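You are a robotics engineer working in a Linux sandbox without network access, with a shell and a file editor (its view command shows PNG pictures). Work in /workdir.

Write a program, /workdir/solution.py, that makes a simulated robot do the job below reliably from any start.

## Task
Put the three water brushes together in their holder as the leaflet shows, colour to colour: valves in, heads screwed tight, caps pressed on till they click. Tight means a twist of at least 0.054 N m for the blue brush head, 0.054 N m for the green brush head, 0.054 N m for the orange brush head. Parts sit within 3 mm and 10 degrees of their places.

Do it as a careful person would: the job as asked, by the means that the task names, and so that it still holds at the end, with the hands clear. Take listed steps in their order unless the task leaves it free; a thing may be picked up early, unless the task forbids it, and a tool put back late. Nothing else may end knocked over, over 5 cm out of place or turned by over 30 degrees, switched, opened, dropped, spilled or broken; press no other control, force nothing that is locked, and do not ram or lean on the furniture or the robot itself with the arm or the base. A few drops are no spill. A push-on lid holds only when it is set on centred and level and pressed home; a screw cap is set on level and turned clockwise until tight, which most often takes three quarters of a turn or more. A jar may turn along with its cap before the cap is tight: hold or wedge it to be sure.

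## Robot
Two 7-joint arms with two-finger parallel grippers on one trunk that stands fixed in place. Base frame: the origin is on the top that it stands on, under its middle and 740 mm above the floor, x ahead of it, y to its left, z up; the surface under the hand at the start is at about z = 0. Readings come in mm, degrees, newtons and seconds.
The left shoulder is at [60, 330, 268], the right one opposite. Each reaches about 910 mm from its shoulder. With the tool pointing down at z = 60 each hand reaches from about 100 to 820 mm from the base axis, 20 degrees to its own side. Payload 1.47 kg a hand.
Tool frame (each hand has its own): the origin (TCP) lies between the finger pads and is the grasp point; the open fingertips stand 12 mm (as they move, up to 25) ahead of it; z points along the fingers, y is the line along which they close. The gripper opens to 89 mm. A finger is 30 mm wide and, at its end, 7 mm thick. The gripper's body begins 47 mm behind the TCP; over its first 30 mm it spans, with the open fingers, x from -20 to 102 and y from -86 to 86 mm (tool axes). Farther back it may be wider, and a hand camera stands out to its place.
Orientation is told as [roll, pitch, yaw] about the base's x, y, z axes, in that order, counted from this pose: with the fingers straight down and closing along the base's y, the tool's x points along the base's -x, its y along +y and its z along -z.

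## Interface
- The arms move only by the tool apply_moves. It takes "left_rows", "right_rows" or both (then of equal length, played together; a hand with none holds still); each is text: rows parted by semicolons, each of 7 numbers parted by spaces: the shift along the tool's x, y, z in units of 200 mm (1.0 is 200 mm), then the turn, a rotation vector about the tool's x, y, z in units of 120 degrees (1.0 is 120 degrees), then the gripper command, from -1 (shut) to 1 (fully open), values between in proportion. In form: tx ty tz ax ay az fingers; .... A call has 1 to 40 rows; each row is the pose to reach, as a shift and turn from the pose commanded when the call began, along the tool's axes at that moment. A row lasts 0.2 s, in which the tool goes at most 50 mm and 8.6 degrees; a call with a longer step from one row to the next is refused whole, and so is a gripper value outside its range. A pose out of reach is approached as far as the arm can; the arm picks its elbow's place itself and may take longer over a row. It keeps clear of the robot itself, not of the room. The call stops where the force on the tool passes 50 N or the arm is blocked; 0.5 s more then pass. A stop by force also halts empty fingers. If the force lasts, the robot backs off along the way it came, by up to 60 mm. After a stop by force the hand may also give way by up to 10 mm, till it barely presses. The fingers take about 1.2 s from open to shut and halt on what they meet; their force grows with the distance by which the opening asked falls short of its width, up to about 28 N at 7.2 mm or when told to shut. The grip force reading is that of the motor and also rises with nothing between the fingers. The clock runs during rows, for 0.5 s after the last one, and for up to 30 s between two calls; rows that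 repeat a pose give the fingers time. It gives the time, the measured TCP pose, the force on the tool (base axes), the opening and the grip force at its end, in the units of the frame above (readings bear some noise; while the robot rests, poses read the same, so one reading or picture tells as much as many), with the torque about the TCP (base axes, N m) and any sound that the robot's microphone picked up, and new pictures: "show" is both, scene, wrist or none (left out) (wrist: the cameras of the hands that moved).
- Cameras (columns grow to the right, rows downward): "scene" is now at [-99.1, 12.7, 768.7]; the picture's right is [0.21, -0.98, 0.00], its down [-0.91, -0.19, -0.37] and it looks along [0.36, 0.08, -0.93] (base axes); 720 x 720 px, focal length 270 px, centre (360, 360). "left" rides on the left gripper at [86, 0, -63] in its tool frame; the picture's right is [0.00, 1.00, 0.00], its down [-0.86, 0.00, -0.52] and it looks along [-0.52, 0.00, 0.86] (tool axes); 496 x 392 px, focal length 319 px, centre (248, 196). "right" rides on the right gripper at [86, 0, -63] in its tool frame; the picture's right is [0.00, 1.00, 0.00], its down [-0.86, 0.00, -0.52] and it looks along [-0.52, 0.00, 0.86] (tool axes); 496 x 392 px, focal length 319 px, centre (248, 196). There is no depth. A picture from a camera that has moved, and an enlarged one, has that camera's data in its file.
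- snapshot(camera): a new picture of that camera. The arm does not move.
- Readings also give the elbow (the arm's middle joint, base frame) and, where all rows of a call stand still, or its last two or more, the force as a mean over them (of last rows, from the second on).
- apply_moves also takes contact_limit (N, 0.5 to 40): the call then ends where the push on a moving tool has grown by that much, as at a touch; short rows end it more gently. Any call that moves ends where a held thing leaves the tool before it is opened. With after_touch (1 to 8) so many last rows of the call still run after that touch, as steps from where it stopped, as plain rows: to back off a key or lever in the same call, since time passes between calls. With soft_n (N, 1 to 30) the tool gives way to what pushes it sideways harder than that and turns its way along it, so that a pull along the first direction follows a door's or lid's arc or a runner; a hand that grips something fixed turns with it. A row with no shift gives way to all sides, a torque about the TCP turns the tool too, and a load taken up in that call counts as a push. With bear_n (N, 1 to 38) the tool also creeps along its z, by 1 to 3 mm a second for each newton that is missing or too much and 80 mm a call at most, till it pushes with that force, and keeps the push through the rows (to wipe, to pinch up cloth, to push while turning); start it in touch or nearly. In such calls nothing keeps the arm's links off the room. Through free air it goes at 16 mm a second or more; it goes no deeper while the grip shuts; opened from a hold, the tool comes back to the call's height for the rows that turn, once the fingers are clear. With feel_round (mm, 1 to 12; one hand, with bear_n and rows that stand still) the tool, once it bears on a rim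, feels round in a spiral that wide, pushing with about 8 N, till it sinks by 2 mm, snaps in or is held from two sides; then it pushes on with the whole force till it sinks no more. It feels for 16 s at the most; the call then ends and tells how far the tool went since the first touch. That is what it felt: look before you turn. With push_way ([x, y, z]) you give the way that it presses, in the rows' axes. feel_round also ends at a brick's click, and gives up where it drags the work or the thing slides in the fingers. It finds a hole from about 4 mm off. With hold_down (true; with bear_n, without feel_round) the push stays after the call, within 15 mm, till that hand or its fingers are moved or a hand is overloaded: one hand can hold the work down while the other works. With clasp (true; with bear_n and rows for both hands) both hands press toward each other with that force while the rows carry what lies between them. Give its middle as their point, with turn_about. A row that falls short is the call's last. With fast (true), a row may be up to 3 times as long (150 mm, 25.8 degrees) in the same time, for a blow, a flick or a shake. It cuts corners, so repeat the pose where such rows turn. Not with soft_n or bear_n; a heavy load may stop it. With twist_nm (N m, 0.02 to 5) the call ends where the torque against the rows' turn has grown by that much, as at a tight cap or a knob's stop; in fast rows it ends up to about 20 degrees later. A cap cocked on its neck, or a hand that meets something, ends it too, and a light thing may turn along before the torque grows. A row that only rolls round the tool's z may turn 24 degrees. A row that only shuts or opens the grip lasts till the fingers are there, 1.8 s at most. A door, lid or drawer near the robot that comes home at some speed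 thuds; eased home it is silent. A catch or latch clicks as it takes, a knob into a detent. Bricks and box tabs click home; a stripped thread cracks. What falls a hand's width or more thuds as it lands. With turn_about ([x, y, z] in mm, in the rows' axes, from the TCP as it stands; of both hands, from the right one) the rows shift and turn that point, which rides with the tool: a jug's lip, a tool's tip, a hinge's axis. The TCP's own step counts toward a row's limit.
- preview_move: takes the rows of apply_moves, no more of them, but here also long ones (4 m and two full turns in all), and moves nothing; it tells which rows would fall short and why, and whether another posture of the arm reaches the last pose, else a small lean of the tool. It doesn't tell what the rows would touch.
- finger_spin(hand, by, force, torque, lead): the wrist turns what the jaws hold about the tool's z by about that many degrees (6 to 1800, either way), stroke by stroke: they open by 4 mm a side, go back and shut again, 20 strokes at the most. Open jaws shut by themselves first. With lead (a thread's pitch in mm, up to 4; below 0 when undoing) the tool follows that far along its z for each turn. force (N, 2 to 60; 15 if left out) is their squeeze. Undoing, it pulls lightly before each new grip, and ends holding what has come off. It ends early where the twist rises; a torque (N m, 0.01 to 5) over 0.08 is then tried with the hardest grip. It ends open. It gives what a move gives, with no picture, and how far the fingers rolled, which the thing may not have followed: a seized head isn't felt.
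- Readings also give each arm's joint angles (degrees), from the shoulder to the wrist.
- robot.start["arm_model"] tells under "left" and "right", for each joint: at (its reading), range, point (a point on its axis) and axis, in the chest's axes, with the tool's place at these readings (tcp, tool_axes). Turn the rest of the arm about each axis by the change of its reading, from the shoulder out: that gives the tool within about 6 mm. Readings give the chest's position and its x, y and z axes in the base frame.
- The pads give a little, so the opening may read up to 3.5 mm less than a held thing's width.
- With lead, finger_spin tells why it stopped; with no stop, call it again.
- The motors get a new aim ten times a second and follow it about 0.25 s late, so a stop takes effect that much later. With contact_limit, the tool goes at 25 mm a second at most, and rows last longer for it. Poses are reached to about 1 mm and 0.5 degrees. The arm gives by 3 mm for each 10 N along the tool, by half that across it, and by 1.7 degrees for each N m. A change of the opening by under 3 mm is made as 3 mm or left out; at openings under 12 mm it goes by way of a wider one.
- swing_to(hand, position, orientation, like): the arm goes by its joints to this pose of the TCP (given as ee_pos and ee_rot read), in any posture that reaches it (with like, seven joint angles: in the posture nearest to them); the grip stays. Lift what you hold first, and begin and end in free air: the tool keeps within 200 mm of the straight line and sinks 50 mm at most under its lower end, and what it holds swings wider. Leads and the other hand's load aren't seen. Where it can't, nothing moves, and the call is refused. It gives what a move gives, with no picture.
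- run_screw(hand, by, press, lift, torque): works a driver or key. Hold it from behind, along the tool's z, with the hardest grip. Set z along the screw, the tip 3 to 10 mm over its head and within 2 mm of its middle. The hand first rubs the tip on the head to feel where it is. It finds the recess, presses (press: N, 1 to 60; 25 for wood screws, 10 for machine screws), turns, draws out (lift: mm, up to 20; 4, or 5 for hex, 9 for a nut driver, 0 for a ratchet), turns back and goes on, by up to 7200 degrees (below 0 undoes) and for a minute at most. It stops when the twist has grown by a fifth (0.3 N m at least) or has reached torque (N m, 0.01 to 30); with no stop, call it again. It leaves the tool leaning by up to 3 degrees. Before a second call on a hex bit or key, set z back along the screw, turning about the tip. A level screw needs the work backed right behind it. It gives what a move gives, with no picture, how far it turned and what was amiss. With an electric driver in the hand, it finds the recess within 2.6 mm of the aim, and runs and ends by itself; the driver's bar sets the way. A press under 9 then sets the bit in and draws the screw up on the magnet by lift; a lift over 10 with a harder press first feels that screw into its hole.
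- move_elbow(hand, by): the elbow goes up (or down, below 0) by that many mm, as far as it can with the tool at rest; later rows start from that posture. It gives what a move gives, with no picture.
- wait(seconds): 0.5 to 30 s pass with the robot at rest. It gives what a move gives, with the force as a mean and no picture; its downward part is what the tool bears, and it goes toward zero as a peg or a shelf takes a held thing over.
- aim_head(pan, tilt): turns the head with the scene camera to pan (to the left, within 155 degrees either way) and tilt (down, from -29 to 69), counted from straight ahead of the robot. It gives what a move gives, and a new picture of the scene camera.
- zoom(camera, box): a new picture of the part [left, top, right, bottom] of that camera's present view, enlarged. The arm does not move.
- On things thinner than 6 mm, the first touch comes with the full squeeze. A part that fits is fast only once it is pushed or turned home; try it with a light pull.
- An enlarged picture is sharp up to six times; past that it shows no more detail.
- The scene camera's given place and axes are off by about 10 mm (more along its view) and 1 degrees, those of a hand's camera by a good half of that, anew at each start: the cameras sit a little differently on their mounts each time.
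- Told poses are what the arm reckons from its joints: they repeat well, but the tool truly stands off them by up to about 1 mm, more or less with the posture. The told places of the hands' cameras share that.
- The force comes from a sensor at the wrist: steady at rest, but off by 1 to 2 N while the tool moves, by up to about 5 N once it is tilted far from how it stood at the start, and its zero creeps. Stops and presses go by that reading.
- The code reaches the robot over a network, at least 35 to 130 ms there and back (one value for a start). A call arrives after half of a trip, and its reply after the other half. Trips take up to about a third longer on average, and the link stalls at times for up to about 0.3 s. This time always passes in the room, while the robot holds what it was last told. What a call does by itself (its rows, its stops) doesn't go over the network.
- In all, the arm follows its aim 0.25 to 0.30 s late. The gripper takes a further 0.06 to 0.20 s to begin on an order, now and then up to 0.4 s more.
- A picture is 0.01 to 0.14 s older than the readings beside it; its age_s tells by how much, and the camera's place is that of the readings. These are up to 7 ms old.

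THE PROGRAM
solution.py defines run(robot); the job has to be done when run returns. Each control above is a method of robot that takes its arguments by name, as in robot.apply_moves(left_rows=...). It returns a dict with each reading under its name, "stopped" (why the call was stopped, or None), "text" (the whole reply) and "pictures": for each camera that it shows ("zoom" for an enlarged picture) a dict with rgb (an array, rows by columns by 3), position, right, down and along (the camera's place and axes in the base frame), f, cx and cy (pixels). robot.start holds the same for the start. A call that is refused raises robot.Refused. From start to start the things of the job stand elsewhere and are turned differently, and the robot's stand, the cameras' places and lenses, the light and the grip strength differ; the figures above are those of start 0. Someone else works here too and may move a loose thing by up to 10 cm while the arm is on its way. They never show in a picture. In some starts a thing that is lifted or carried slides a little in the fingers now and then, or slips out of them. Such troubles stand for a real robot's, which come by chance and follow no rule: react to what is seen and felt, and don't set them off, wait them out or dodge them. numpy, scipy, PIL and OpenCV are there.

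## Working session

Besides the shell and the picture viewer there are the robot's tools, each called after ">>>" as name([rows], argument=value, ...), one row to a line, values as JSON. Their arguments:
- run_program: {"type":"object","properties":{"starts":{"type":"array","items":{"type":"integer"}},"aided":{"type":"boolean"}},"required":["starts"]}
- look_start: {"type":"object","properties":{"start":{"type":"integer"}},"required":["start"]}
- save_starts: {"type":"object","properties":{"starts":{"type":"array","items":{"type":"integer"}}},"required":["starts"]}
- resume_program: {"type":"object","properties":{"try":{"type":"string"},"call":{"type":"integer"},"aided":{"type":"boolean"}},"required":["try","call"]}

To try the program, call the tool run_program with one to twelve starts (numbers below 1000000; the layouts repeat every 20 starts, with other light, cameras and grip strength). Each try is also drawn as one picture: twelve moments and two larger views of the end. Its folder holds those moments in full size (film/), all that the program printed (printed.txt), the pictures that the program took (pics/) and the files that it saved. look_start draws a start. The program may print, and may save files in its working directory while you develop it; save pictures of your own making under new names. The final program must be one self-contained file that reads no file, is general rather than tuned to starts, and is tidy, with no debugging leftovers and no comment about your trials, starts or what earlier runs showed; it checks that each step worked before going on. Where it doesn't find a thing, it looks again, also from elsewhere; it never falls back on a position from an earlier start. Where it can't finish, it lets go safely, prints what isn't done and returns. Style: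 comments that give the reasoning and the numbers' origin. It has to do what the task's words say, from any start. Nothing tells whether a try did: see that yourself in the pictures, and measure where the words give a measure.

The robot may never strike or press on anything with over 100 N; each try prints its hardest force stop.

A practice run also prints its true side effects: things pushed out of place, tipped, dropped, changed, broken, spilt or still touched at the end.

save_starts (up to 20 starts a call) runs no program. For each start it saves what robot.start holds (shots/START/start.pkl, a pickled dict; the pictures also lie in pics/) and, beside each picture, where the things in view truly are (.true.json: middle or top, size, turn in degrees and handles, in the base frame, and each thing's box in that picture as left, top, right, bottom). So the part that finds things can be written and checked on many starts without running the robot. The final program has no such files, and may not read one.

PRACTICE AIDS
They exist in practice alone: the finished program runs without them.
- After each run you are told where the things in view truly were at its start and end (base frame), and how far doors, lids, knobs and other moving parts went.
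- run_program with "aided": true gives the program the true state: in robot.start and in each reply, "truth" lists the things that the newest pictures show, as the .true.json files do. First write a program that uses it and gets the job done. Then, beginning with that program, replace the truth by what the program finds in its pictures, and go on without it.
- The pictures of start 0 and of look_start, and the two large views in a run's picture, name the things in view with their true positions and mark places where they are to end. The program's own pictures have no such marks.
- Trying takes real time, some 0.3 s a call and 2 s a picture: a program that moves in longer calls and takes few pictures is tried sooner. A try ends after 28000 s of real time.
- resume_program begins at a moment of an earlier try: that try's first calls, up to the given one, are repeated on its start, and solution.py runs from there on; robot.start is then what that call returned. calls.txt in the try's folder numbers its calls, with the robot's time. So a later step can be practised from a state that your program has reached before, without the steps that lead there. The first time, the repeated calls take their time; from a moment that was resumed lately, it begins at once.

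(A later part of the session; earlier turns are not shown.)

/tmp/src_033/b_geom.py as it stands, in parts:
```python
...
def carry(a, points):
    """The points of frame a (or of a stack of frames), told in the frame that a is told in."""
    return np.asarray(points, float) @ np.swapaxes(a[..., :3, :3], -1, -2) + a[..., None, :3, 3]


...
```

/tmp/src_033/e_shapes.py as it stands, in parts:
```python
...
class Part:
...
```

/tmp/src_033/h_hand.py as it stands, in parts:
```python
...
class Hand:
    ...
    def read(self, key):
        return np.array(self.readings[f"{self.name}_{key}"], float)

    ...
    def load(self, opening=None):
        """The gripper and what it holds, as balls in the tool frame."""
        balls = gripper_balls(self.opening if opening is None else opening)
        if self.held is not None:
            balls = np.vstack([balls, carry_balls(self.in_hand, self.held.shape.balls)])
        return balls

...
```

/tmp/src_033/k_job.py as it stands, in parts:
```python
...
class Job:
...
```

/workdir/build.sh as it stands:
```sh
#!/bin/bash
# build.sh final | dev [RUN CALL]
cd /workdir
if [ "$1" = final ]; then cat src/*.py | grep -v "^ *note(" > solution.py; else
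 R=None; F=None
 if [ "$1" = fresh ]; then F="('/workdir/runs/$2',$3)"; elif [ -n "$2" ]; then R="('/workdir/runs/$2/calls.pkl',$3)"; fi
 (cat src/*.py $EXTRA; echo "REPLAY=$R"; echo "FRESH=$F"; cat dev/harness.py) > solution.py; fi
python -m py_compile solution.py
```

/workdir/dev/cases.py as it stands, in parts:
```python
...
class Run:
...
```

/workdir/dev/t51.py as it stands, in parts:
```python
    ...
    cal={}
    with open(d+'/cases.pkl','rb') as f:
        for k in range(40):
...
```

```bash
cd /workdir; n=$(grep -n "in hand orange barrel n=1" runs/033_start274/log.txt | head -1 | cut -d: -f1); sed -n "$((n-42)),$((n+3))p" runs/033_start274/log.txt | cut -c1-230
```

```text
  #151 t369 swing_ r [400.4, -95.3, 163.0] [-9.9, -2.7, -35.0] F [0.1, 0.5, 0.4] Tz 0.02 w 88.8 q [30, 0, 8, 126, -6, 62, -104] {'like': [32.0, 0.4, 5.3, 126.4, -6.2, 62.1, -104.1]}  
  #152 zoom right
* inspect green head support=0.8
  #153 t375 swing_ r [354.3, 120.2, 139.0] [-8.2, 21.5, -25.3] F [0.1, 0.8, 0.5] Tz 0.03 w 88.8 q [43, 29, 8, 93, 16, 73, -112] {'like': [44.9, 28.7, 5.5, 93.1, 16.7, 73.1, -113.1]}  
  #154 t376 swing_ r [210.5, 294.2, 96.6] [0.1, 45.5, -6.6] F [-0.2, 0.7, 0.1] Tz 0.03 w 88.8 q [59, 57, 6, 60, 37, 83, -122] {'like': [60.4, 57.0, 3.1, 59.8, 39.6, 84.1, -122.2]}  
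  #155 t378 apply_ r [214.0, 318.9, 96.7] [0.2, 45.5, -6.7] F [-0.1, 0.6, 0.2] Tz 0.03 w 88.8 q [60, 66, 7, 45, 36, 88, -117]   
  #156 zoom right
  #157 t380 apply_ r [208.2, 270.4, 97.4] [0.3, 45.5, -6.7] F [0.0, 0.6, 0.5] Tz 0.03 w 88.8 q [57, 51, 7, 70, 37, 80, -124]   
  #158 zoom right
  #159 t381 apply_ r [210.3, 295.3, 96.8] [0.1, 45.4, -6.7] F [-0.1, 0.8, 0.1] Tz 0.04 w 88.8 q [58, 57, 8, 60, 36, 83, -121]   
* look orange barrel support=[0.78] moved=[-0.12, 0.52, 0.52] turned=[0.1, 0.05, -0.63]
  #160 t383 apply_ r [210.5, 295.2, 96.8] [0.2, 45.5, -6.7] F [0.3, 0.9, 0.4] Tz 0.06 w 27.2 q [58, 57, 8, 60, 36, 83, -121]   
  #161 t384 apply_ r [196.0, 296.6, 82.9] [0.2, 45.5, -6.7] F [-0.1, 0.7, 0.4] Tz 0.03 w 27.2 q [59, 57, 8, 63, 36, 80, -122]   
  #162 t385 apply_ r [197.2, 297.1, 54.9] [-0.7, 45.4, -7.4] F [0.3, 0.6, 0.5] Tz 0.03 w 27.2 q [60, 60, 7, 61, 37, 79, -123]   
  #163 t387 apply_ r [196.3, 296.6, 34.6] [-0.7, 45.4, -7.4] F [0.1, 0.6, 0.4] Tz 0.03 w 27.2 q [60, 62, 7, 61, 37, 78, -124] {'contact_limit': 5}  
  #164 t389 apply_ r [196.7, 296.4, 28.5] [-0.7, 45.4, -7.4] F [0.1, 0.3, 1.4] Tz 0.04 w 27.2 q [60, 63, 7, 61, 37, 78, -124] {'contact_limit': 5}  
  #165 t390 apply_ r [196.8, 296.5, 28.5] [-0.6, 45.4, -7.4] F [0.0, 1.0, 0.8] Tz 0.04 w 14.8 q [60, 63, 7, 61, 37, 78, -124]   
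  #166 t392 apply_ r [196.4, 295.9, 82.6] [-0.9, 44.7, -7.4] F [0.9, -0.4, -3.8] Tz 0.09 w 15.1 q [59, 57, 8, 62, 36, 81, -121]   
  #167 t393 apply_ r [196.5, 295.9, 102.8] [-0.9, 45.0, -7.5] F [0.6, 0.6, -0.5] Tz 0.04 w 15.1 q [59, 56, 8, 62, 36, 82, -120]   
  #168 t395 swing_ r [207.9, 291.3, 148.9] [-20.5, 38.4, -46.1] F [0.1, 0.6, 0.5] Tz 0.02 w 15.1 q [56, 45, 10, 73, 36, 76, -90] {'like': [58.0, 44.8, 7.5, 72.6, 37.6, 76.2, -91.1]}  
  #169 t396 swing_ r [218.5, 277.9, 192.1] [-32.0, 26.8, -78.6] F [0.4, 0.8, 0.3] Tz 0.04 w 15.1 q [58, 34, 6, 83, 40, 71, -63] {'like': [56.9, 34.0, 7.0, 83.2, 39.6, 70.2, -62.4]}  
  #170 t397 swing_ r [227.8, 256.8, 230.1] [-37.4, 13.8, -108.2] F [0.2, 0.9, 0.4] Tz 0.04 w 15.1 q [57, 23, 5, 94, 42, 64, -34] {'like': [56.4, 23.4, 5.9, 93.7, 41.8, 64.5, -34.0]}  
  #171 t399 swing_ r [236.0, 226.8, 259.6] [-39.2, 0.2, -136.2] F [0.2, 0.7, 0.3] Tz 0.02 w 15.1 q [54, 13, 7, 105, 43, 58, -5] {'like': [54.9, 12.6, 6.2, 104.6, 43.4, 58.1, -5.2]}  
  #172 t400 swing_ r [244.3, 191.8, 283.1] [-37.8, -13.0, -164.4] F [0.3, 0.9, 0.6] Tz 0.02 w 15.1 q [54, 2, 5, 115, 46, 52, 23] {'like': [53.3, 1.9, 6.3, 115.3, 45.3, 52.0, 23.3]}  
  #173 t402 swing_ r [251.0, 151.4, 298.5] [-31.9, -26.3, 165.2] F [0.0, 0.7, 0.3] Tz -0.01 w 15.1 q [52, -9, 6, 126, 47, 46, 52] {'like': [52.5, -8.9, 5.7, 125.9, 47.3, 46.0, 52.0]}  
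  #174 t403 swing_ r [257.7, 107.7, 305.6] [-20.3, -37.7, 130.9] F [0.4, 1.2, 0.5] Tz 0.03 w 14.8 q [48, -20, 8, 136, 50, 41, 80] {'like': [51.6, -19.6, 5.1, 136.6, 49.1, 40.0, 80.8]}  
  #175 t404 swing_ r [263.9, 60.9, 303.6] [-0.3, -45.0, 90.0] F [-0.1, 0.8, 0.6] Tz -0.04 w 14.8 q [49, -30, 6, 147, 52, 34, 109] {'like': [50.7, -30.3, 4.5, 147.3, 51.1, 34.0, 109.4]}  
  #176 t406 swing_ r [266.3, 76.5, 232.3] [1.9, -48.0, 90.3] F [-0.1, 0.6, 0.5] Tz -0.04 w 14.8 q [53, -20, 5, 149, 75, 28, 85] {'like': [52.8, -19.7, 4.9, 149.0, 74.8, 27.7, 84.6]}  
  #177 t407 swing_ r [264.0, 60.8, 143.2] [0.2, -45.2, 89.5] F [0.2, 0.7, 0.5] Tz -0.02 w 14.8 q [55, -9, 6, 151, 98, 21, 60] {'like': [56.8, -9.1, 3.6, 150.7, 97.6, 21.0, 60.5]}  
  #178 t408 apply_ r [239.5, 60.9, 144.2] [0.1, -45.2, 89.6] F [0.3, 0.7, 0.5] Tz -0.01 w 14.8 q [56, -11, 8, 153, 102, 19, 60]   
  #179 zoom right
  #180 t410 apply_ r [289.7, 60.2, 144.4] [0.1, -45.2, 89.6] F [0.1, 0.8, 0.3] Tz -0.03 w 14.8 q [52, -7, 4, 148, 94, 24, 61]   
  #181 zoom right
  #182 t411 apply_ r [264.4, 60.6, 144.7] [0.1, -45.2, 89.6] F [0.5, 0.8, 0.9] Tz 0.02 w 14.8 q [54, -9, 6, 151, 98, 22, 60]   
* stack orange barrel by=right support=0.98 moved=[0.87, -0.55, 0.5] turned=[-0.04, 0.02, 0.16]
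  #183 t412 apply_ r [265.2, 60.0, 129.8] [0.1, -45.2, 89.6] F [0.1, 0.8, 0.7] Tz -0.02 w 14.8 q [54, -6, 6, 150, 103, 22, 55] {'contact_limit': 5}  
  #184 t414 swing_ l [375.5, 150.2, 247.7] [43.6, 5.5, 142.7] F [0.3, 0.0, 0.4] Tz -0.02 w 88.8 q [2, -10, 3, 130, 39, 84, -47] {'like': [1.1, -9.7, 4.2, 130.0, 39.1, 84.3, -47.1]}  
  #185 t416 apply_ l [375.4, 150.6, 208.0] [43.6, 5.6, 142.8] F [0.2, 0.0, 0.4] Tz -0.01 w 88.8 q [2, -7, 4, 133, 40, 79, -51]   
  #186 zoom right
* stack orange barrel by=right support=0.94 moved=[-0.12, 0.04, 0.08] turned=[-0.02, 0.0, 0.02]
  #187 zoom left
* stack orange barrel by=left support=0.29 moved=[0.02, 0.16, -0.08] turned=[0.0, 0.01, 0.1]
* in hand orange barrel n=1 support=0.28 moved=[-0.0, 2.89, 0.91] turned=[2.13, 0.0, 0.08]
Setback: the orange barrel is not seen well in the fingers
  #188 t417 apply_ r [264.0, 60.8, 144.9] [0.1, -45.2, 89.7] F [0.5, 0.9, 0.9] Tz 0.0 w 14.8 q [54, -9, 6, 151, 98, 22, 61]   
* aside orange barrel at=[380.0, -26.75, 7.5] axis=[-0.0, -1.0, 0.0]
```

```bash
cd /workdir; n=$(grep -n "in hand green barrel n=1 support=0.0" runs/026_start52/log.txt | head -1 | cut -d: -f1); sed -n "$((n-36)),$((n+3))p" runs/026_start52/log.txt | cut -c1-200
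```

```text
* look green barrel support=[0.91] moved=[-0.53, -0.12, -0.65] turned=[-0.03, 0.14, 0.37]
  #228 t476 apply_ r [504.6, -151.3, 83.4] [0.0, 45.2, -44.8] F [-0.4, 0.5, 0.9] Tz -0.04 w 27.1 q [-13, 36, 23, 100, 23, 76, -137]   
  #229 t477 apply_ r [504.5, -151.2, 55.6] [0.8, 44.7, -44.3] F [-0.3, 0.4, 1.3] Tz -0.02 w 27.1 q [-12, 39, 22, 101, 22, 72, -139]   
  #230 t479 apply_ r [503.7, -151.1, 34.4] [0.8, 44.8, -44.3] F [-0.4, 0.7, 0.7] Tz -0.01 w 27.1 q [-11, 41, 20, 101, 23, 70, -141] {'contact_limit': 5}  
  #231 t481 apply_ r [503.6, -151.0, 28.4] [0.8, 44.8, -44.3] F [-0.2, 0.7, 1.6] Tz 0.01 w 27.1 q [-10, 42, 20, 101, 23, 70, -141] {'contact_limit': 5}  
  #232 t482 apply_ r [503.6, -151.0, 28.5] [0.8, 44.7, -44.3] F [-0.1, 0.7, 1.9] Tz 0.02 w 14.9 q [-10, 42, 20, 101, 23, 70, -141]   
  #233 t484 apply_ r [504.3, -150.9, 83.5] [0.8, 44.7, -44.3] F [-0.1, 0.6, 1.8] Tz 0.0 w 14.9 q [-12, 35, 22, 101, 24, 75, -138]   
  #234 t486 swing_ r [489.1, -110.9, 104.4] [-15.3, 39.7, -64.5] F [-0.6, 0.2, 1.1] Tz -0.06 w 14.9 q [-6, 31, 21, 102, 24, 75, -118] {'like': [-6.5, 31.6, 21.9, 102.4, 23.4, 74.5, -117.8]}  
  #235 t487 swing_ r [469.1, -73.1, 124.1] [-25.5, 30.8, -80.4] F [0.0, 0.3, 1.1] Tz -0.01 w 14.9 q [-1, 28, 22, 104, 23, 74, -97] {'like': [-1.2, 27.7, 22.1, 103.8, 23.3, 74.0, -97.3]}  
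  #236 t488 swing_ r [445.3, -36.6, 144.0] [-30.7, 20.6, -93.6] F [-0.2, 0.3, 1.0] Tz -0.02 w 14.9 q [5, 24, 22, 105, 24, 73, -77] {'like': [4.2, 23.9, 22.3, 105.1, 23.2, 73.5, -76.8]}  
  #237 t490 swing_ r [417.6, -2.8, 163.4] [-32.1, 10.3, -105.0] F [0.0, 0.4, 0.9] Tz 0.0 w 14.9 q [10, 20, 22, 106, 23, 73, -57] {'like': [9.5, 20.0, 22.5, 106.4, 23.0, 72.8, -56.3]}  
  #238 t491 swing_ r [350.0, 55.2, 202.4] [-27.4, -7.0, -129.3] F [-0.1, 0.4, 1.1] Tz 0.0 w 14.9 q [20, 12, 23, 109, 23, 72, -16] {'like': [20.6, 12.2, 22.4, 109.1, 22.9, 71.7, -15.5]}  
  #239 t493 swing_ r [270.9, 97.4, 239.4] [-16.7, -16.6, -157.9] F [0.1, 0.6, 0.6] Tz 0.01 w 14.9 q [28, 4, 26, 112, 22, 70, 26] {'like': [30.8, 4.6, 23.4, 111.8, 22.3, 70.5, 25.7]}  
  #240 t494 swing_ r [257.0, 153.0, 231.1] [-25.0, -24.9, -177.0] F [-0.1, 0.1, 0.7] Tz -0.03 w 14.9 q [37, 6, 19, 116, 39, 58, 37] {'like': [38.6, 5.7, 17.4, 116.1, 38.9, 58.0, 37.2]}  
  #241 t495 swing_ r [265.1, 186.9, 217.8] [-25.4, -35.9, 159.4] F [-0.5, 0.6, 0.9] Tz -0.05 w 14.9 q [47, 7, 11, 120, 55, 46, 49] {'like': [48.9, 6.8, 9.0, 120.3, 55.6, 45.5, 48.6]}  
  #242 t496 swing_ r [288.0, 193.1, 193.8] [-15.5, -44.5, 127.3] F [-0.1, 0.7, 1.3] Tz -0.02 w 14.9 q [56, 8, 4, 124, 72, 33, 60] {'like': [58.1, 8.1, 1.6, 124.4, 72.1, 33.1, 60.1]}  
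  #243 t498 swing_ r [314.5, 168.1, 156.4] [0.0, -45.1, 89.8] F [-0.3, 0.6, 1.2] Tz -0.05 w 14.9 q [67, 9, -5, 129, 88, 20, 72] {'like': [69.4, 9.2, -7.9, 128.6, 88.8, 20.5, 71.4]}  
  #244 t499 apply_ r [289.7, 168.1, 157.1] [-0.1, -45.1, 90.0] F [0.0, 0.5, 0.7] Tz -0.02 w 14.9 q [68, 7, -3, 131, 92, 18, 70]   
  #245 zoom right
  #246 t500 apply_ r [339.4, 167.7, 157.1] [-0.1, -45.1, 89.9] F [0.1, 0.3, 1.3] Tz -0.01 w 14.9 q [64, 11, -6, 126, 85, 23, 72]   
  #247 zoom right
  #248 t501 apply_ r [314.4, 167.6, 156.3] [-0.1, -45.1, 90.0] F [0.0, 0.3, 1.5] Tz -0.03 w 14.9 q [66, 9, -4, 129, 88, 20, 71]   
* stack green barrel by=right support=0.91 moved=[0.14, 0.9, 0.48] turned=[0.05, 0.0, 0.28]
  #249 t502 apply_ r [314.5, 168.7, 142.3] [-0.1, -45.1, 90.0] F [-0.2, 0.5, 1.3] Tz -0.04 w 14.9 q [65, 11, -4, 128, 92, 20, 67] {'contact_limit': 5}  
  #250 t506 swing_ l [425.2, 258.2, 247.1] [43.6, 5.4, 142.9] F [0.0, -0.3, -0.1] Tz -0.03 w 88.4 q [-10, 1, 1, 118, 32, 93, -56] {'like': [-13.6, 0.8, 4.1, 117.7, 31.4, 92.9, -56.2]}  
  #251 t506 apply_ l [424.8, 259.0, 207.6] [43.5, 5.4, 142.9] F [0.3, -0.1, -0.1] Tz -0.04 w 88.4 q [-10, 3, 1, 121, 32, 88, -59]   
  #252 zoom right
* stack green barrel by=right support=0.0 moved=[0.0, 0.0, 0.0] turned=[-0.0, -0.0, 0.0]
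  #253 zoom left
* stack green barrel by=left support=0.37 moved=[-0.26, -0.81, -0.16] turned=[-0.01, 0.0, -0.3]
* in hand green barrel n=2 support=0.7 moved=[-0.77, 0.01, -3.12] turned=[0.13, -0.13, 0.36]
  #254 t508 apply_ r [314.2, 168.0, 133.4] [-0.1, -45.1, 89.5] F [-0.2, 0.4, 1.5] Tz -0.04 w 14.9 q [65, 12, -3, 128, 95, 20, 65]   
  #255 zoom right
* stack green barrel by=right support=0.95 moved=[0.02, 0.13, 0.17] turned=[-0.01, 0.01, -0.16]
  #256 zoom left
* stack green barrel by=left support=0.33 moved=[-0.23, -1.01, -0.27] turned=[-0.0, 0.0, -0.19]
* in hand green barrel n=1 support=0.0 moved=[0.0, 0.0, 0.0] turned=[0.0, -0.0, -0.0]
Setback: the green barrel is not seen well in the fingers
  #257 t510 apply_ r [314.1, 168.2, 160.4] [-0.1, -45.1, 89.5] F [0.3, 0.6, 1.1] Tz 0.0 w 14.9 q [65, 9, -3, 129, 88, 19, 73]   
* aside green barrel at=[528.25, -125.0, 7.5] axis=[-1.0, 0.0, 0.0]
```

```bash
cd /workdir; export OMP_NUM_THREADS=1; cat > dev/t54.py <<'E'
exec(open('/workdir/dev/cases.py').read().split("if __name__")[0])
import sys
run=Run(sys.argv[1]); h=sys.argv[2]
for k in range(int(sys.argv[3]),int(sys.argv[4])):
    n,kw,r=run.calls[k]
    if isinstance(r,dict) and h+'_torque' in r:
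        T=[ (t['centre'],t.get('size')) for t in r.get('truth') or [] if 'orange brush barrel' in t['name']]
        print(k,n[:5],r[h+'_ee_pos'],'F',r[h+'_contact_force'],'T',r[h+'_torque'],r.get('heard',''),T[:1])
E
python dev/t54.py 033_start274 right 160 190; n=$(grep -n "in hand orange barrel n=1" runs/025_start34/log.txt | head -1 | cut -d: -f1); sed -n "$((n-34)),$((n-18))p" runs/025_start34/log.txt | cut -c1-150; sed -n 60,138p src/c_arm.py
```

```text
160 apply [210.5, 295.2, 96.8] F [0.3, 0.9, 0.4] T [-0.09, 0.05, 0.06]  [([175.0, 299.0, 8.0], [15.0, 15.0, 97.0])]
161 apply [196.0, 296.6, 82.9] F [-0.1, 0.7, 0.4] T [-0.05, 0.01, 0.03]  [([175.0, 299.0, 8.0], [15.0, 15.0, 97.0])]
162 apply [197.2, 297.1, 54.9] F [0.3, 0.6, 0.5] T [-0.05, 0.03, 0.03]  [([175.0, 299.0, 8.0], [15.0, 15.0, 97.0])]
163 apply [196.3, 296.6, 34.6] F [0.1, 0.6, 0.4] T [-0.04, 0.03, 0.03]  [([175.0, 299.0, 8.0], [15.0, 15.0, 97.0])]
164 apply [196.7, 296.4, 28.5] F [0.1, 0.3, 1.4] T [-0.05, 0.02, 0.04]  [([175.0, 299.0, 8.0], [15.0, 15.0, 97.0])]
165 apply [196.8, 296.5, 28.5] F [0.0, 1.0, 0.8] T [-0.05, 0.01, 0.04]  [([175.0, 299.0, 8.0], [15.0, 15.0, 97.0])]
166 apply [196.4, 295.9, 82.6] F [0.9, -0.4, -3.8] T [-0.16, -0.19, 0.09]  [([177.0, 298.0, 53.0], [15.0, 15.0, 97.0])]
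167 apply [196.5, 295.9, 102.8] F [0.6, 0.6, -0.5] T [-0.04, 0.13, 0.04]  [([178.0, 298.0, 73.0], [15.0, 15.0, 97.0])]
168 swing [207.9, 291.3, 148.9] F [0.1, 0.6, 0.5] T [-0.07, 0.0, 0.02]  [([189.0, 293.0, 118.0], [15.0, 15.0, 97.0])]
169 swing [218.5, 277.9, 192.1] F [0.4, 0.8, 0.3] T [-0.08, 0.05, 0.04]  [([199.0, 281.0, 162.0], [15.0, 15.0, 97.0])]
170 swing [227.8, 256.8, 230.1] F [0.2, 0.9, 0.4] T [-0.12, 0.02, 0.04]  [([208.0, 262.0, 201.0], [15.0, 15.0, 97.0])]
171 swing [236.0, 226.8, 259.6] F [0.2, 0.7, 0.3] T [-0.09, 0.04, 0.02]  [([215.0, 238.0, 232.0], [15.0, 15.0, 97.0])]
172 swing [244.3, 191.8, 283.1] F [0.3, 0.9, 0.6] T [-0.14, 0.03, 0.02]  [([225.0, 209.0, 258.0], [15.0, 15.0, 97.0])]
173 swing [251.0, 151.4, 298.5] F [0.0, 0.7, 0.3] T [-0.1, 0.03, -0.01]  [([236.0, 175.0, 275.0], [15.0, 15.0, 97.0])]
174 swing [257.7, 107.7, 305.6] F [0.4, 1.2, 0.5] T [-0.17, 0.07, 0.03]  [([250.0, 136.0, 285.0], [15.0, 15.0, 97.0])]
175 swing [263.9, 60.9, 303.6] F [-0.1, 0.8, 0.6] T [-0.14, 0.03, -0.04]  [([264.0, 91.0, 285.0], [15.0, 15.0, 97.0])]
176 swing [266.3, 76.5, 232.3] F [-0.1, 0.6, 0.5] T [-0.12, 0.02, -0.04]  [([265.0, 108.0, 215.0], [15.0, 15.0, 97.0])]
177 swing [264.0, 60.8, 143.2] F [0.2, 0.7, 0.5] T [-0.13, 0.05, -0.02]  [([264.0, 91.0, 124.0], [15.0, 15.0, 97.0])]
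178 apply [239.5, 60.9, 144.2] F [0.3, 0.7, 0.5] T [-0.13, 0.07, -0.01]  [([240.0, 91.0, 125.0], [15.0, 15.0, 97.0])]
180 apply [289.7, 60.2, 144.4] F [0.1, 0.8, 0.3] T [-0.11, 0.04, -0.03]  [([290.0, 91.0, 125.0], [15.0, 15.0, 97.0])]
182 apply [264.4, 60.6, 144.7] F [0.5, 0.8, 0.9] T [-0.18, 0.09, 0.02]  [([265.0, 91.0, 126.0], [15.0, 15.0, 97.0])]
183 apply [265.2, 60.0, 129.8] F [0.1, 0.8, 0.7] T [-0.16, 0.05, -0.02]  [([265.0, 91.0, 111.0], [15.0, 15.0, 97.0])]
184 swing [265.2, 59.8, 129.8] F [0.0, 0.7, 0.7] T [-0.15, 0.03, -0.04]  [([265.0, 90.0, 111.0], [15.0, 15.0, 97.0])]
185 apply [265.0, 59.9, 129.7] F [0.3, 0.9, 0.6] T [-0.16, 0.07, 0.0]  [([265.0, 90.0, 111.0], [15.0, 15.0, 97.0])]
188 apply [264.0, 60.8, 144.9] F [0.5, 0.9, 0.9] T [-0.17, 0.08, 0.0]  [([264.0, 91.0, 126.0], [15.0, 15.0, 97.0])]
189 apply [264.0, 60.8, 144.5] F [0.4, 0.8, 0.5] T [-0.13, 0.07, 0.0]  [([264.0, 91.0, 126.0], [15.0, 15.0, 97.0])]
  #206 t468 apply_ r [206.6, 269.4, 82.0] [-0.1, 45.3, -7.4] F [0.4, -0.5, 0.7] Tz 0.0 w 88.8 q [57, 52, 8, 72, 37, 78, -125]   
  #207 zoom right
  #208 t470 apply_ r [208.8, 294.7, 83.3] [-0.1, 45.3, -7.3] F [0.2, -0.4, 0.4] Tz 0.0 w 88.8 q [58, 58, 8, 61, 36, 81, -121]   
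* look orange barrel support=[0.79] moved=[-0.36, 0.44, -0.66] turned=[0.29, 0.05, -0.57]
  #209 t472 apply_ r [209.3, 294.6, 83.4] [0.0, 45.3, -7.3] F [0.3, -0.4, 0.7] Tz 0.01 w 26.4 q [58, 58, 8, 61, 36, 81, -121]   
  #210 t473 apply_ r [209.3, 294.7, 55.2] [-0.5, 45.5, -7.1] F [0.2, -0.4, 0.7] Tz 0.0 w 26.4 q [58, 61, 9, 59, 35, 80, -122]   
  #211 t475 apply_ r [209.0, 295.1, 34.2] [-0.4, 45.5, -7.1] F [0.3, -0.2, 0.4] Tz 0.02 w 26.4 q [58, 64, 9, 59, 35, 79, -123] {'contact_limit': 5}  
  #212 t477 apply_ r [209.0, 295.2, 28.3] [-0.4, 45.5, -7.1] F [0.4, -0.3, 0.7] Tz 0.04 w 26.4 q [58, 64, 9, 59, 35, 78, -124] {'contact_limit': 5}  
  #213 t479 apply_ r [209.0, 295.2, 28.4] [-0.4, 45.5, -7.1] F [0.3, -0.3, 1.0] Tz 0.03 w 14.8 q [58, 64, 9, 59, 35, 78, -124]   
  #214 t480 apply_ r [209.4, 295.3, 83.2] [-0.4, 45.2, -7.2] F [0.0, -0.2, -1.6] Tz 0.01 w 15.1 q [59, 58, 7, 60, 36, 82, -121]   
  #215 t482 apply_ r [209.6, 295.4, 163.5] [-0.5, 45.5, -7.2] F [-0.2, -0.9, 0.2] Tz -0.05 w 14.8 q [57, 54, 9, 56, 35, 89, -116]   
  #216 t484 swing_ r [224.8, 287.1, 216.6] [-20.7, 38.0, -46.4] F [0.2, 0.0, 0.6] Tz 0.05 w 14.8 q [54, 43, 11, 66, 34, 84, -85] {'like': [55.8, 42.6,
  #217 t486 swing_ r [237.1, 270.3, 265.2] [-31.5, 26.1, -79.0] F [0.5, -0.2, 0.2] Tz 0.05 w 14.8 q [55, 32, 6, 75, 37, 80, -57] {'like': [54.2, 31.8,
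  #218 t487 swing_ r [247.7, 245.2, 308.9] [-36.4, 12.9, -108.5] F [0.3, 0.1, 0.0] Tz 0.07 w 14.8 q [57, 21, 2, 85, 39, 75, -27] {'like': [53.2, 20.8,
  #219 t489 swing_ r [254.4, 215.7, 344.8] [-37.7, -0.3, -137.0] F [0.5, 0.2, 0.0] Tz 0.07 w 14.8 q [50, 10, 8, 94, 38, 70, 3] {'like': [51.0, 10.1, 7
  #220 t491 swing_ r [262.5, 142.8, 395.7] [-30.8, -25.7, 164.3] F [0.3, 0.1, -0.3] Tz 0.05 w 14.8 q [47, -12, 7, 113, 39, 60, 63] {'like': [47.5, -11
  #221 t492 swing_ r [263.7, 102.4, 410.0] [-19.7, -37.3, 130.3] F [-0.2, 0.5, -0.6] Tz 0.03 w 14.8 q [43, -22, 9, 123, 41, 56, 92] {'like': [46.0, -2
    def __init__(self, start, name):
        model = start["arm_model"][name]
        chest = pose(np.transpose(start["chest axes"]), start["chest position"])
        self.zero, self.limits = np.radians(model["at"]), np.radians(model["range"])
        self.points = carry(chest, model["point"])
        self.axes = unit(np.array(model["axis"]) @ chest[:3, :3].T)
        self.tool = chest @ frame(model["tcp"], model["tool_axes"][2], model["tool_axes"][0])
        self.shoulder = self.points[0]
        # The arm is kept from reaching round behind the mast, from leaning far back and from stretching.
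        self.ease = self.limits.copy()
        self.ease[0], self.ease[1, 0], self.ease[3, 0] = np.radians((-112, 112)), np.radians(-66), np.radians(36)

    def forward(self, q):
        """The tool's pose, and a point on each joint's axis with that axis."""
        rot, move = np.tile(np.eye(3), (len(q), 1, 1)), np.zeros((len(q), 3))
        points, axes = [], []
        for point, axis, angle in zip(self.points, self.axes, (q - self.zero).T[:, :, None, None]):
            points.append(rot @ point + move)
            axes.append(rot @ axis)
            k = np.cross(np.eye(3), axis)
            rot = rot @ (np.eye(3) + np.sin(angle) * k + (1 - np.cos(angle)) * (k @ k))
            move = points[-1] - rot @ point
        chain = np.tile(np.eye(4), (len(q), 1, 1))
        chain[:, :3, :3], chain[:, :3, 3] = rot, move
        return chain @ self.tool, np.stack(points, 1), np.stack(axes, 1)

    def tool_at(self, q):
        return self.forward(q[None])[0][0]

    def solve(self, goal, q, rounds=40):
        """Damped least squares from the postures q to a pose: the postures, and which of them reach it."""
        lever = 200.0  # a radian of turn counts like this many mm
        for _ in range(rounds):
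            tool, points, axes = self.forward(q)
            twist = np.cross(tool[:, :3, :3], goal[..., :3, :3], axis=-2).sum(-1) / 2
            error = np.hstack([(goal[..., :3, 3] - tool[:, :3, 3]) / lever, twist])
            jac = np.concatenate([np.cross(axes, tool[:, None, :3, 3] - points) / lever, axes], 2)
            normal = jac.transpose(0, 2, 1) @ jac + 1e-3 * np.eye(6)
            step = (jac @ np.linalg.solve(normal, error[..., None]))[..., 0]
            step /= np.maximum(1, np.abs(step).max(1, keepdims=True) / 0.4)
            q = np.clip(q + step, *self.limits.T)
        miss = np.abs(tool - goal)[:, :3] * (lever, lever, lever, 1)
        return q, miss.max((1, 2)) < 1.0

    def seeds(self, goal):
        """Elbow-up postures that face the goal, with the elbow swung out and the wrist rolled by steps."""
        way = goal[:3, 3] - 200 * goal[:3, 2] - self.shoulder
        facing = np.degrees(np.arctan2(way[1], way[0])) * self.axes[0, 2]
        return np.radians([(facing - swing, -20, swing, 115, 0, 75, roll)
                           for swing in (-70, -35, 0, 35, 70) for roll in (-130, 0, 130)])

    def strain(self, q):
        """How awkward postures are; infinite within 8 degrees of a limit, where the arm leaves its path."""
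        room = np.degrees(np.minimum(q - self.ease[:, 0], self.ease[:, 1] - q))
        cost = (np.maximum(0, 1 - room / 30) ** 2).sum(1) * 4
        cost += np.maximum(0, 1 - np.abs(q[:, 5]) / 0.6) ** 2 * 3  # the wrist is singular when straight
        cost += 0.3 * q[:, 2] ** 2 + 0.15 * q[:, 4] ** 2
        return np.where(room.min(1) < 8, np.inf, cost)

    def balls(self, q):
        """The tool's pose and the links as balls: the pedestal and upper arm, and the forearm and wrist.

        The joint housings stand out sideways; they are drawn on both sides, which leaves some to spare.
        """
        tool, points, axes = self.forward(q)
        shoulder, bend, elbow, wrist = points[:, 1], points[:, 2], points[:, 3], points[:, 5]
        forearm = wrist + 190 * unit(axes[:, 4] * ((elbow - wrist) * axes[:, 4]).sum(1, keepdims=True))
        knuckle = tool[:, :3, 3] - 247 * tool[:, :3, 2]
        upper = [(shoulder * (1, 1, 0) + z * UP, 66) for z in (0, 60, 120, 180)]
        upper += [(shoulder + (bend - shoulder) * t + side * (1 - t) * axes[:, 1], 60)
                  for t in (0, 0.25, 0.5, 0.75) for side in (-40, 40)] + [(bend, 58)]
        lower = [(elbow + (forearm - elbow) * t + side * (1 - t) * axes[:, 3], 54)
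                 for t in (0, 0.35, 0.7) for side in (-50, 50)]
        lower += [(forearm + (wrist - forearm) * t + side * t * axes[:, 5], 47)
                  for t in (0, 0.33, 0.67, 1) for side in (-35, 35)]
        lower += [(knuckle + z * tool[:, :3, 2], 44) for z in (-5, 40)]
        upper, lower = (np.stack([np.column_stack([c, np.full(len(q), r)]) for c, r in links], 1)
                        for links in (upper, lower))
        return tool, upper, lower
```

```bash
cd /workdir; export OMP_NUM_THREADS=1; python dev/cases.py 033_start274 '(inspect|look|in hand) orange barrel' 0 230; grep -n "orange barrel" runs/033_start274/log.txt | head -20 | cut -c1-160
```

```text
7
177:* look orange barrel support=[0.78] moved=[-0.12, 0.52, 0.52] turned=[0.1, 0.05, -0.63]
201:* stack orange barrel by=right support=0.98 moved=[0.87, -0.55, 0.5] turned=[-0.04, 0.02, 0.16]
206:* stack orange barrel by=right support=0.94 moved=[-0.12, 0.04, 0.08] turned=[-0.02, 0.0, 0.02]
208:* stack orange barrel by=left support=0.29 moved=[0.02, 0.16, -0.08] turned=[0.0, 0.01, 0.1]
209:* in hand orange barrel n=1 support=0.28 moved=[-0.0, 2.89, 0.91] turned=[2.13, 0.0, 0.08]
210:Setback: the orange barrel is not seen well in the fingers
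212:* aside orange barrel at=[380.0, -26.75, 7.5] axis=[-0.0, -1.0, 0.0]
233:* inspect orange barrel support=0.79
245:* look orange barrel support=[0.62] moved=[1.44, 0.84, 0.08] turned=[0.53, -2.38, -1.14]
265:* stack orange barrel by=left support=0.99 moved=[0.78, 0.01, 0.44] turned=[-0.02, 0.01, 0.23]
272:* stack orange barrel by=left support=0.85 moved=[-0.12, 0.02, -0.03] turned=[-0.02, -0.01, -0.03]
274:* stack orange barrel by=right support=0.21 moved=[-0.46, -0.26, 0.4] turned=[0.01, 0.01, 0.17]
275:* in hand orange barrel n=1 support=0.64 moved=[-0.0, -0.56, 0.25] turned=[-0.43, 0.0, -0.02]
278:* stack orange barrel by=left support=0.85 moved=[-0.07, 0.06, 0.17] turned=[0.03, 0.0, -0.03]
280:* stack orange barrel by=right support=0.17 moved=[-0.62, -0.21, 0.49] turned=[0.01, 0.01, 0.37]
281:* in hand orange barrel n=1 support=0.63 moved=[-0.0, 0.01, 0.63] turned=[0.0, 0.0, -0.01]
284:* peck orange barrel offset=[0.0, 0.0] height=0.26 heard=
296:* seated orange barrel height=-2.07 support=0.68 off=[-0.24, 0.1] tilt=0.13
297:Done: orange barrel
```

View /workdir/pics/m.png

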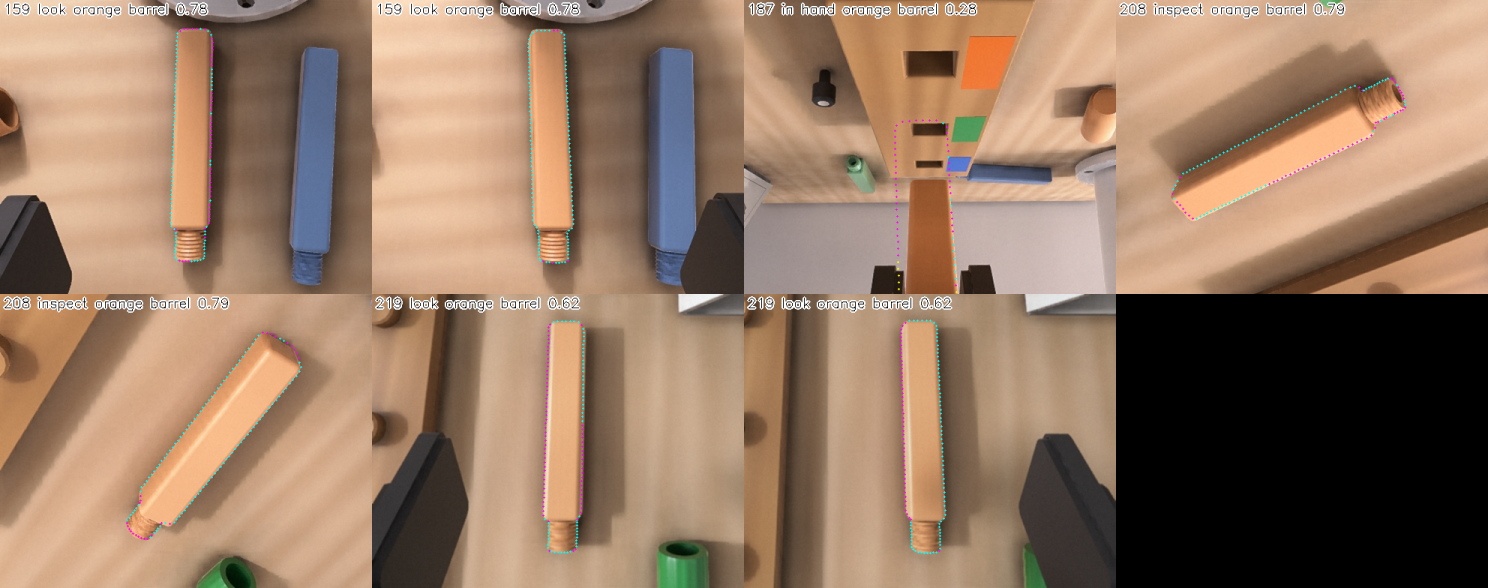

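```bash
cd /workdir; export OMP_NUM_THREADS=1; cat > dev/t55.py <<'E'
exec(open('/workdir/dev/cases.py').read().split("if __name__")[0])
import sys,re,ast
rows=[]
for d in sorted(glob.glob('/workdir/runs/02[4-8]_*')+glob.glob('/workdir/runs/033_*')):
    if not os.path.exists(d+'/cases.pkl'): continue
    L={}
    for l in open(d+'/log.txt'):
        m=re.match(r'  #(\d+) t\d+ apply_ (.) (\[.*?\]) (\[.*?\]) F (\[.*?\]) Tz \S+ w (\S+)',l)
        if m: L[int(m[1])]=(m[2],ast.literal_eval(m[3]),ast.literal_eval(m[5]),float(m[6]),ast.literal_eval(m[4]))
    with open(d+'/cases.pkl','rb') as f:
        while True:
            try: c=pickle.load(f)
            except Exception: break
            if not c['what'].startswith('look '): continue
            ps=[Part(k,col) for k,col,_,_ in c['parts']]
            for p,q in zip(ps,c['parts']): p.pose=q[2]
            p=[p for p in ps if c['what']=='look '+str(p)][0]
            if p.pose is None: continue
            pts=carry(p.pose,np.vstack([x for _,x in p.shape.pieces]))
            r=min(np.linalg.norm(pts[:,:2]-(60,y),axis=1).min() for y in(330,-330))
            ks=[k for k in range(c['call']+1,c['call']+10) if k in L]
            for a,b,e in zip(ks,ks[1:],ks[2:]):
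                if L[a][3]-L[b][3]>3 and abs(L[b][3]-2*p.shape.radius)<3 and a>ks[0]:
                    dF=np.subtract(L[e][2],L[b][2]); rows.append((r,dF[2],os.path.basename(d),str(p),L[e][0],np.round(np.subtract(L[e][1],L[b][1])))); break
print(len(rows))
for r in sorted(rows,key=lambda r:r[0]):
    if r[0]<115 or r[1]<-2: print(round(r[0]),round(r[1],1),*r[2:])
E
python dev/t55.py
```

```text
613
70 -4.6 033_start274 orange barrel r [-0. -1. 54.]
70 -2.6 025_start34 orange barrel r [ 0.  0. 55.]
85 -0.9 033_start274 blue barrel l [ 0.  0. 54.]
85 -0.5 024_start27 green barrel l [25. 12. 48.]
85 -3.3 033_start447 green barrel l [-1.  0. 55.]
86 -0.9 025_start34 blue barrel l [ 0. -0. 54.]
95 -1.1 033_start232 orange barrel l [38.  1. 39.]
95 -0.6 026_start52 orange barrel l [-0. -0. 54.]
111 -0.3 025_start34 valve of the blue brush l [-0.  1. 55.]
113 -0.4 024_start28 blue head r [ 0.  0. 55.]
131 -4.8 033_start447 blue barrel l [38. -5. 38.]
135 -3.7 024_start20 blue barrel l [-1.  1. 54.]
142 -5.8 028_start56 green barrel l [-1.  0. 55.]
152 -3.2 033_start337 orange cap r [-0.  0. 54.]
163 -2.1 025_start36 blue cap l [-0.  0. 54.]
164 -5.8 026_start36 blue cap l [-1. -0. 54.]
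164 -5.4 028_start56 blue cap l [-1. -1. 54.]
168 -2.1 028_start55 orange barrel r [ 1. -1. 54.]
170 -3.6 033_start211 blue barrel l [-1.  0. 54.]
176 -4.5 025_start38 blue barrel l [-1. -1. 55.]
183 -2.9 026_start43 orange barrel r [-0. -0. 54.]
186 -3.1 028_start56 blue head r [-0. -0. 54.]
189 -3.1 025_start33 orange barrel l [-1. -0. 54.]
197 -2.7 024_start29 orange cap r [-0. -0. 54.]
205 -3.6 033_start211 blue head l [ 0.  0. 54.]
209 -3.1 024_start22 blue cap r [-1.  0. 55.]
220 -2.7 024_start28 orange head r [-1. -1. 54.]
221 -2.3 033_start400 orange barrel r [-0.  0. 54.]
223 -2.7 026_start45 orange head l [ 0.  2. 54.]
225 -4.0 025_start37 green cap l [ 0.  0. 54.]
225 -3.5 028_start57 blue cap r [-1.  0. 54.]
226 -2.6 033_start379 green cap l [-0.  0. 54.]
228 -2.5 026_start40 blue cap l [ 19. -20.  47.]
228 -2.8 026_start44 blue cap r [ 0. -1. 54.]
229 -4.3 028_start70 orange barrel r [-1.  0. 54.]
231 -3.4 024_start28 orange head r [-1. -1. 54.]
233 -2.6 033_start447 blue head l [-1.  1. 54.]
236 -4.4 024_start29 orange barrel l [-0. -2. 54.]
236 -3.8 028_start70 orange head l [-0.  2. 54.]
244 -4.4 028_start41 orange barrel r [-1. -1. 55.]
244 -3.6 024_start22 blue head l [-2.  0. 53.]
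247 -3.3 024_start28 orange barrel r [-1. -1. 54.]
249 -4.3 024_start29 green head r [-1.  0. 53.]
252 -4.7 033_start253 orange barrel l [-1.  0. 54.]
265 -3.4 028_start70 green cap l [-0.  1. 54.]
272 -2.8 033_start316 green cap l [14.  3. 53.]
279 -2.3 028_start70 blue cap l [-0. -1. 55.]
280 -4.8 024_start22 blue cap l [ 0.  0. 54.]
290 -3.6 026_start45 blue head l [ 0.  0. 54.]
295 -2.7 033_start211 orange cap l [-0. -0. 55.]
306 -3.6 033_start211 orange barrel l [-1. -0. 53.]
313 -4.9 028_start59 green head l [ 0.  0. 54.]
314 -3.9 025_start39 green head r [-1. -0. 54.]
314 -3.5 033_start253 blue cap l [ 0.  1. 54.]
316 -2.1 033_start447 orange cap r [ 1. -0. 54.]
317 -4.5 025_start37 blue head l [-1.  2. 54.]
322 -2.7 033_start295 green cap l [-0.  1. 54.]
325 -2.9 033_start447 blue cap l [-1.  0. 55.]
326 -3.1 028_start70 blue cap r [ 0. -0. 54.]
334 -3.9 026_start40 orange head r [-2. -1. 54.]
340 -3.7 033_start295 blue head l [-1.  0. 53.]
343 -4.9 024_start28 orange head l [-0.  1. 54.]
344 -3.9 033_start253 green head l [-2.  0. 53.]
357 -2.4 025_start38 orange barrel l [-1. -0. 55.]
362 -3.4 033_start316 blue head l [ 0. -0. 54.]
362 -3.0 028_start56 blue head l [-1.  1. 54.]
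368 -4.0 024_start29 green barrel l [-1. -1. 54.]
372 -2.4 033_start295 blue head l [14.  3. 53.]
374 -3.0 028_start60 blue head l [-26.  23.  42.]
374 -2.8 026_start40 blue head l [-26.  23.  42.]
375 -3.1 024_start20 blue head l [-26.  22.  42.]
377 -3.1 033_start274 orange barrel l [-1.  0. 54.]
386 -4.7 025_start36 green head r [-1.  1. 54.]
389 -2.6 024_start20 blue head l [ 0.  2. 53.]
399 -2.1 025_start37 green head l [-0. -0. 53.]
400 -4.3 024_start29 blue cap l [13. -2. 52.]
403 -3.4 028_start59 orange cap r [ 0. -1. 54.]
403 -2.7 033_start379 orange cap r [ 0. -0. 54.]
411 -4.2 026_start46 orange head l [-0.  1. 54.]
411 -3.6 028_start41 orange head r [-1. -0. 54.]
411 -3.1 024_start21 orange head r [-1.  0. 54.]
414 -2.7 026_start44 orange cap r [-0. -0. 55.]
416 -2.5 026_start40 valve of the blue brush l [-1.  1. 54.]
417 -2.3 025_start31 blue cap l [13. -4. 53.]
418 -2.1 033_start211 blue cap l [14. -4. 53.]
423 -2.3 028_start70 blue head l [-1.  1. 54.]
429 -3.2 026_start40 orange barrel r [-1.  0. 54.]
433 -2.8 026_start40 valve of the blue brush l [-28.  28.  37.]
439 -2.1 025_start33 green head r [ 0. -1. 54.]
445 -4.1 026_start46 orange head l [ 0.  1. 53.]
457 -2.7 033_start358 blue cap r [-1.  0. 55.]
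462 -2.7 025_start35 blue head l [ 0.  1. 54.]
469 -2.9 025_start31 orange head r [-15.  -3.  52.]
472 -3.2 028_start55 blue head l [-24.  25.  42.]
472 -3.0 026_start52 valve of the orange brush r [-1. -0. 54.]
486 -2.6 033_start423 orange head l [-1.  1. 54.]
```

```bash
cd /workdir; export OMP_NUM_THREADS=1; cat > dev/t56.py <<'E'
import json,sys,numpy as np,cv2
d='/workdir/runs/034_start8674/pics/'
ims=[]
for n in ('282_left','284_left','286_left','288_left','293_right','295_right','297_right','299_right'):
    j=json.load(open(d+n+'.json')); im=cv2.imread(d+n+'.png')
    v=np.array([265,75,48.])-j['position']; z=v@j['along']; u=np.array([v@j['right'],v@j['down']])/z*j['f']+(j['cx'],j['cy'])
    S=3; ims.append(cv2.warpAffine(im,np.array([[S,0,180-S*u[0]],[0,S,180-S*u[1]]]),(360,360),flags=cv2.INTER_CUBIC))
cv2.imwrite('/workdir/pics/m.png',np.vstack([np.hstack(ims[:4]),np.hstack(ims[4:])]))
E
python dev/t56.py
```

```text
(no output)
```

View /workdir/pics/m.png

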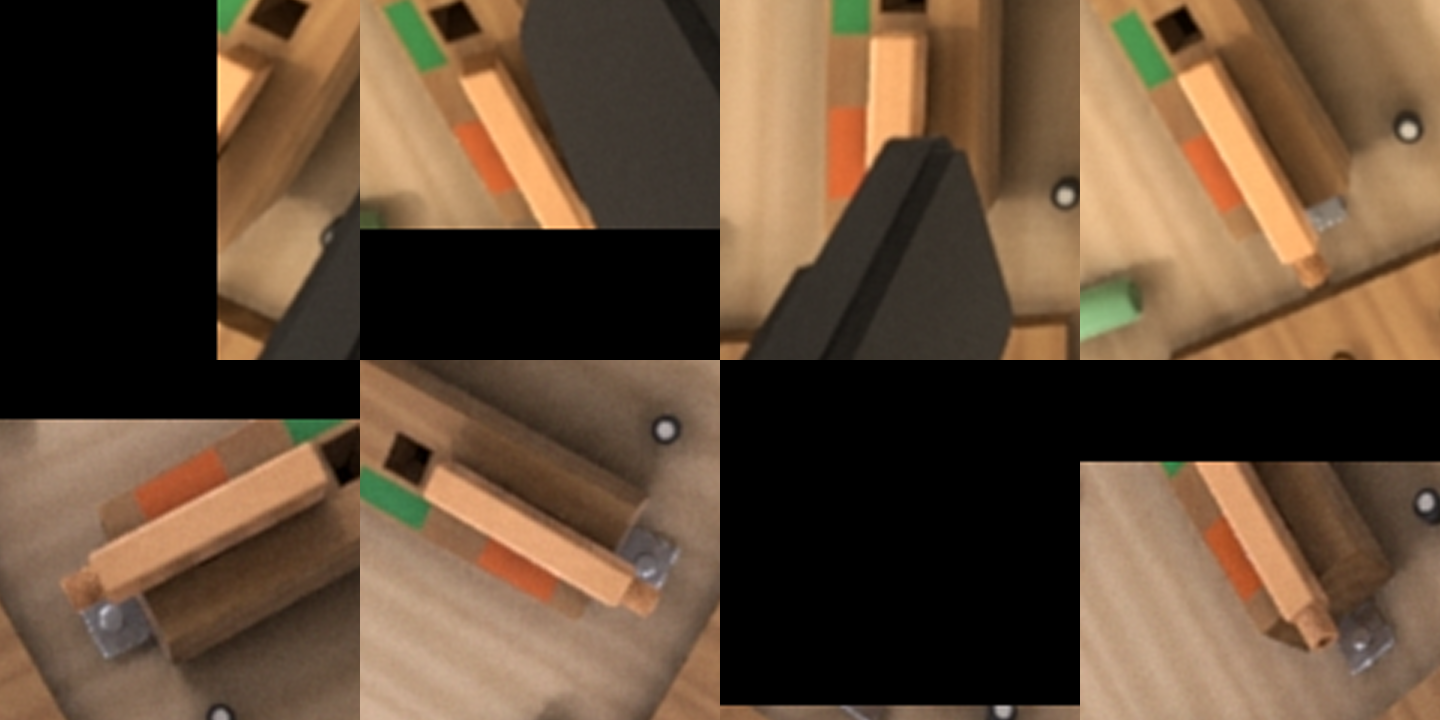

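```bash
cd /workdir; export OMP_NUM_THREADS=1; cp -r src /tmp/src_034; cat > dev/x_first.py <<'E'

_mount_x=Job.mount
class _Enough(Exception): pass
def _m(s,p):
    if s.finished or p.failures>1: raise _Enough()
    return _mount_x(s,p)
Job.mount=_m
E
EXTRA=dev/x_first.py ./build.sh dev
```

```text
(no output)
```

>>> run_program(starts=[8674], aided=true)

```text
start 8674: the program ran to its end; ended at 613 s after 320 calls; force stops 0; side effects: none; picture: runs/035_start8674/film.png
truly, at the start (base frame, mm): blue brush barrel middle [190.0, 350.0, 8.0], turned -103.0 degrees; flow valve middle [86.0, 154.0, 9.0], turned -57.0 degrees; green brush barrel middle [295.0, 419.0, 8.0], turned -86.0 degrees; flow valve middle [319.0, 58.0, 9.0], turned -140.0 degrees; orange brush barrel middle [175.0, 299.0, 8.0], turned -97.0 degrees; flow valve middle [319.0, 158.0, 9.0], turned 15.0 degrees; blue brush head middle [112.0, -177.0, 8.0], turned -131.0 degrees; blue brush cap middle [397.0, 24.0, 10.0], turned 22.0 degrees; green brush head middle [147.0, 150.0, 8.0], turned -177.0 degrees; green brush cap middle [151.0, 41.0, 10.0], turned 85.0 degrees; orange brush head middle [201.0, -215.0, 8.0], turned -109.0 degrees; orange brush cap middle [158.0, 198.0, 10.0], turned 15.0 degrees; water brush leaflet middle [531.0, 189.0, 133.0], turned -90.0 degrees; peg board middle [245.0, -75.0, 11.0], turned -90.0 degrees
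truly, at the end (base frame, mm): blue brush barrel middle [190.0, 350.0, 8.0], turned -103.0 degrees; flow valve middle [86.0, 154.0, 9.0], turned -57.0 degrees; green brush barrel middle [330.0, 349.0, 8.0], turned -180.0 degrees; flow valve middle [319.0, 58.0, 9.0], turned -140.0 degrees; orange brush barrel middle [265.0, 82.0, 56.0], turned 0.0 degrees; flow valve middle [319.0, 158.0, 9.0], turned 15.0 degrees; blue brush head middle [112.0, -177.0, 8.0], turned -131.0 degrees; blue brush cap middle [397.0, 24.0, 10.0], turned 22.0 degrees; green brush head middle [430.0, -150.0, 8.0], turned 0.0 degrees; green brush cap middle [151.0, 41.0, 10.0], turned 85.0 degrees; orange brush head middle [201.0, -215.0, 8.0], turned -109.0 degrees; orange brush cap middle [158.0, 198.0, 10.0], turned 15.0 degrees
Setback: the orange barrel is not seen well in the fingers
Traceback (most recent call last):
<run_path>._Enough
cpu 218 MB 392
```

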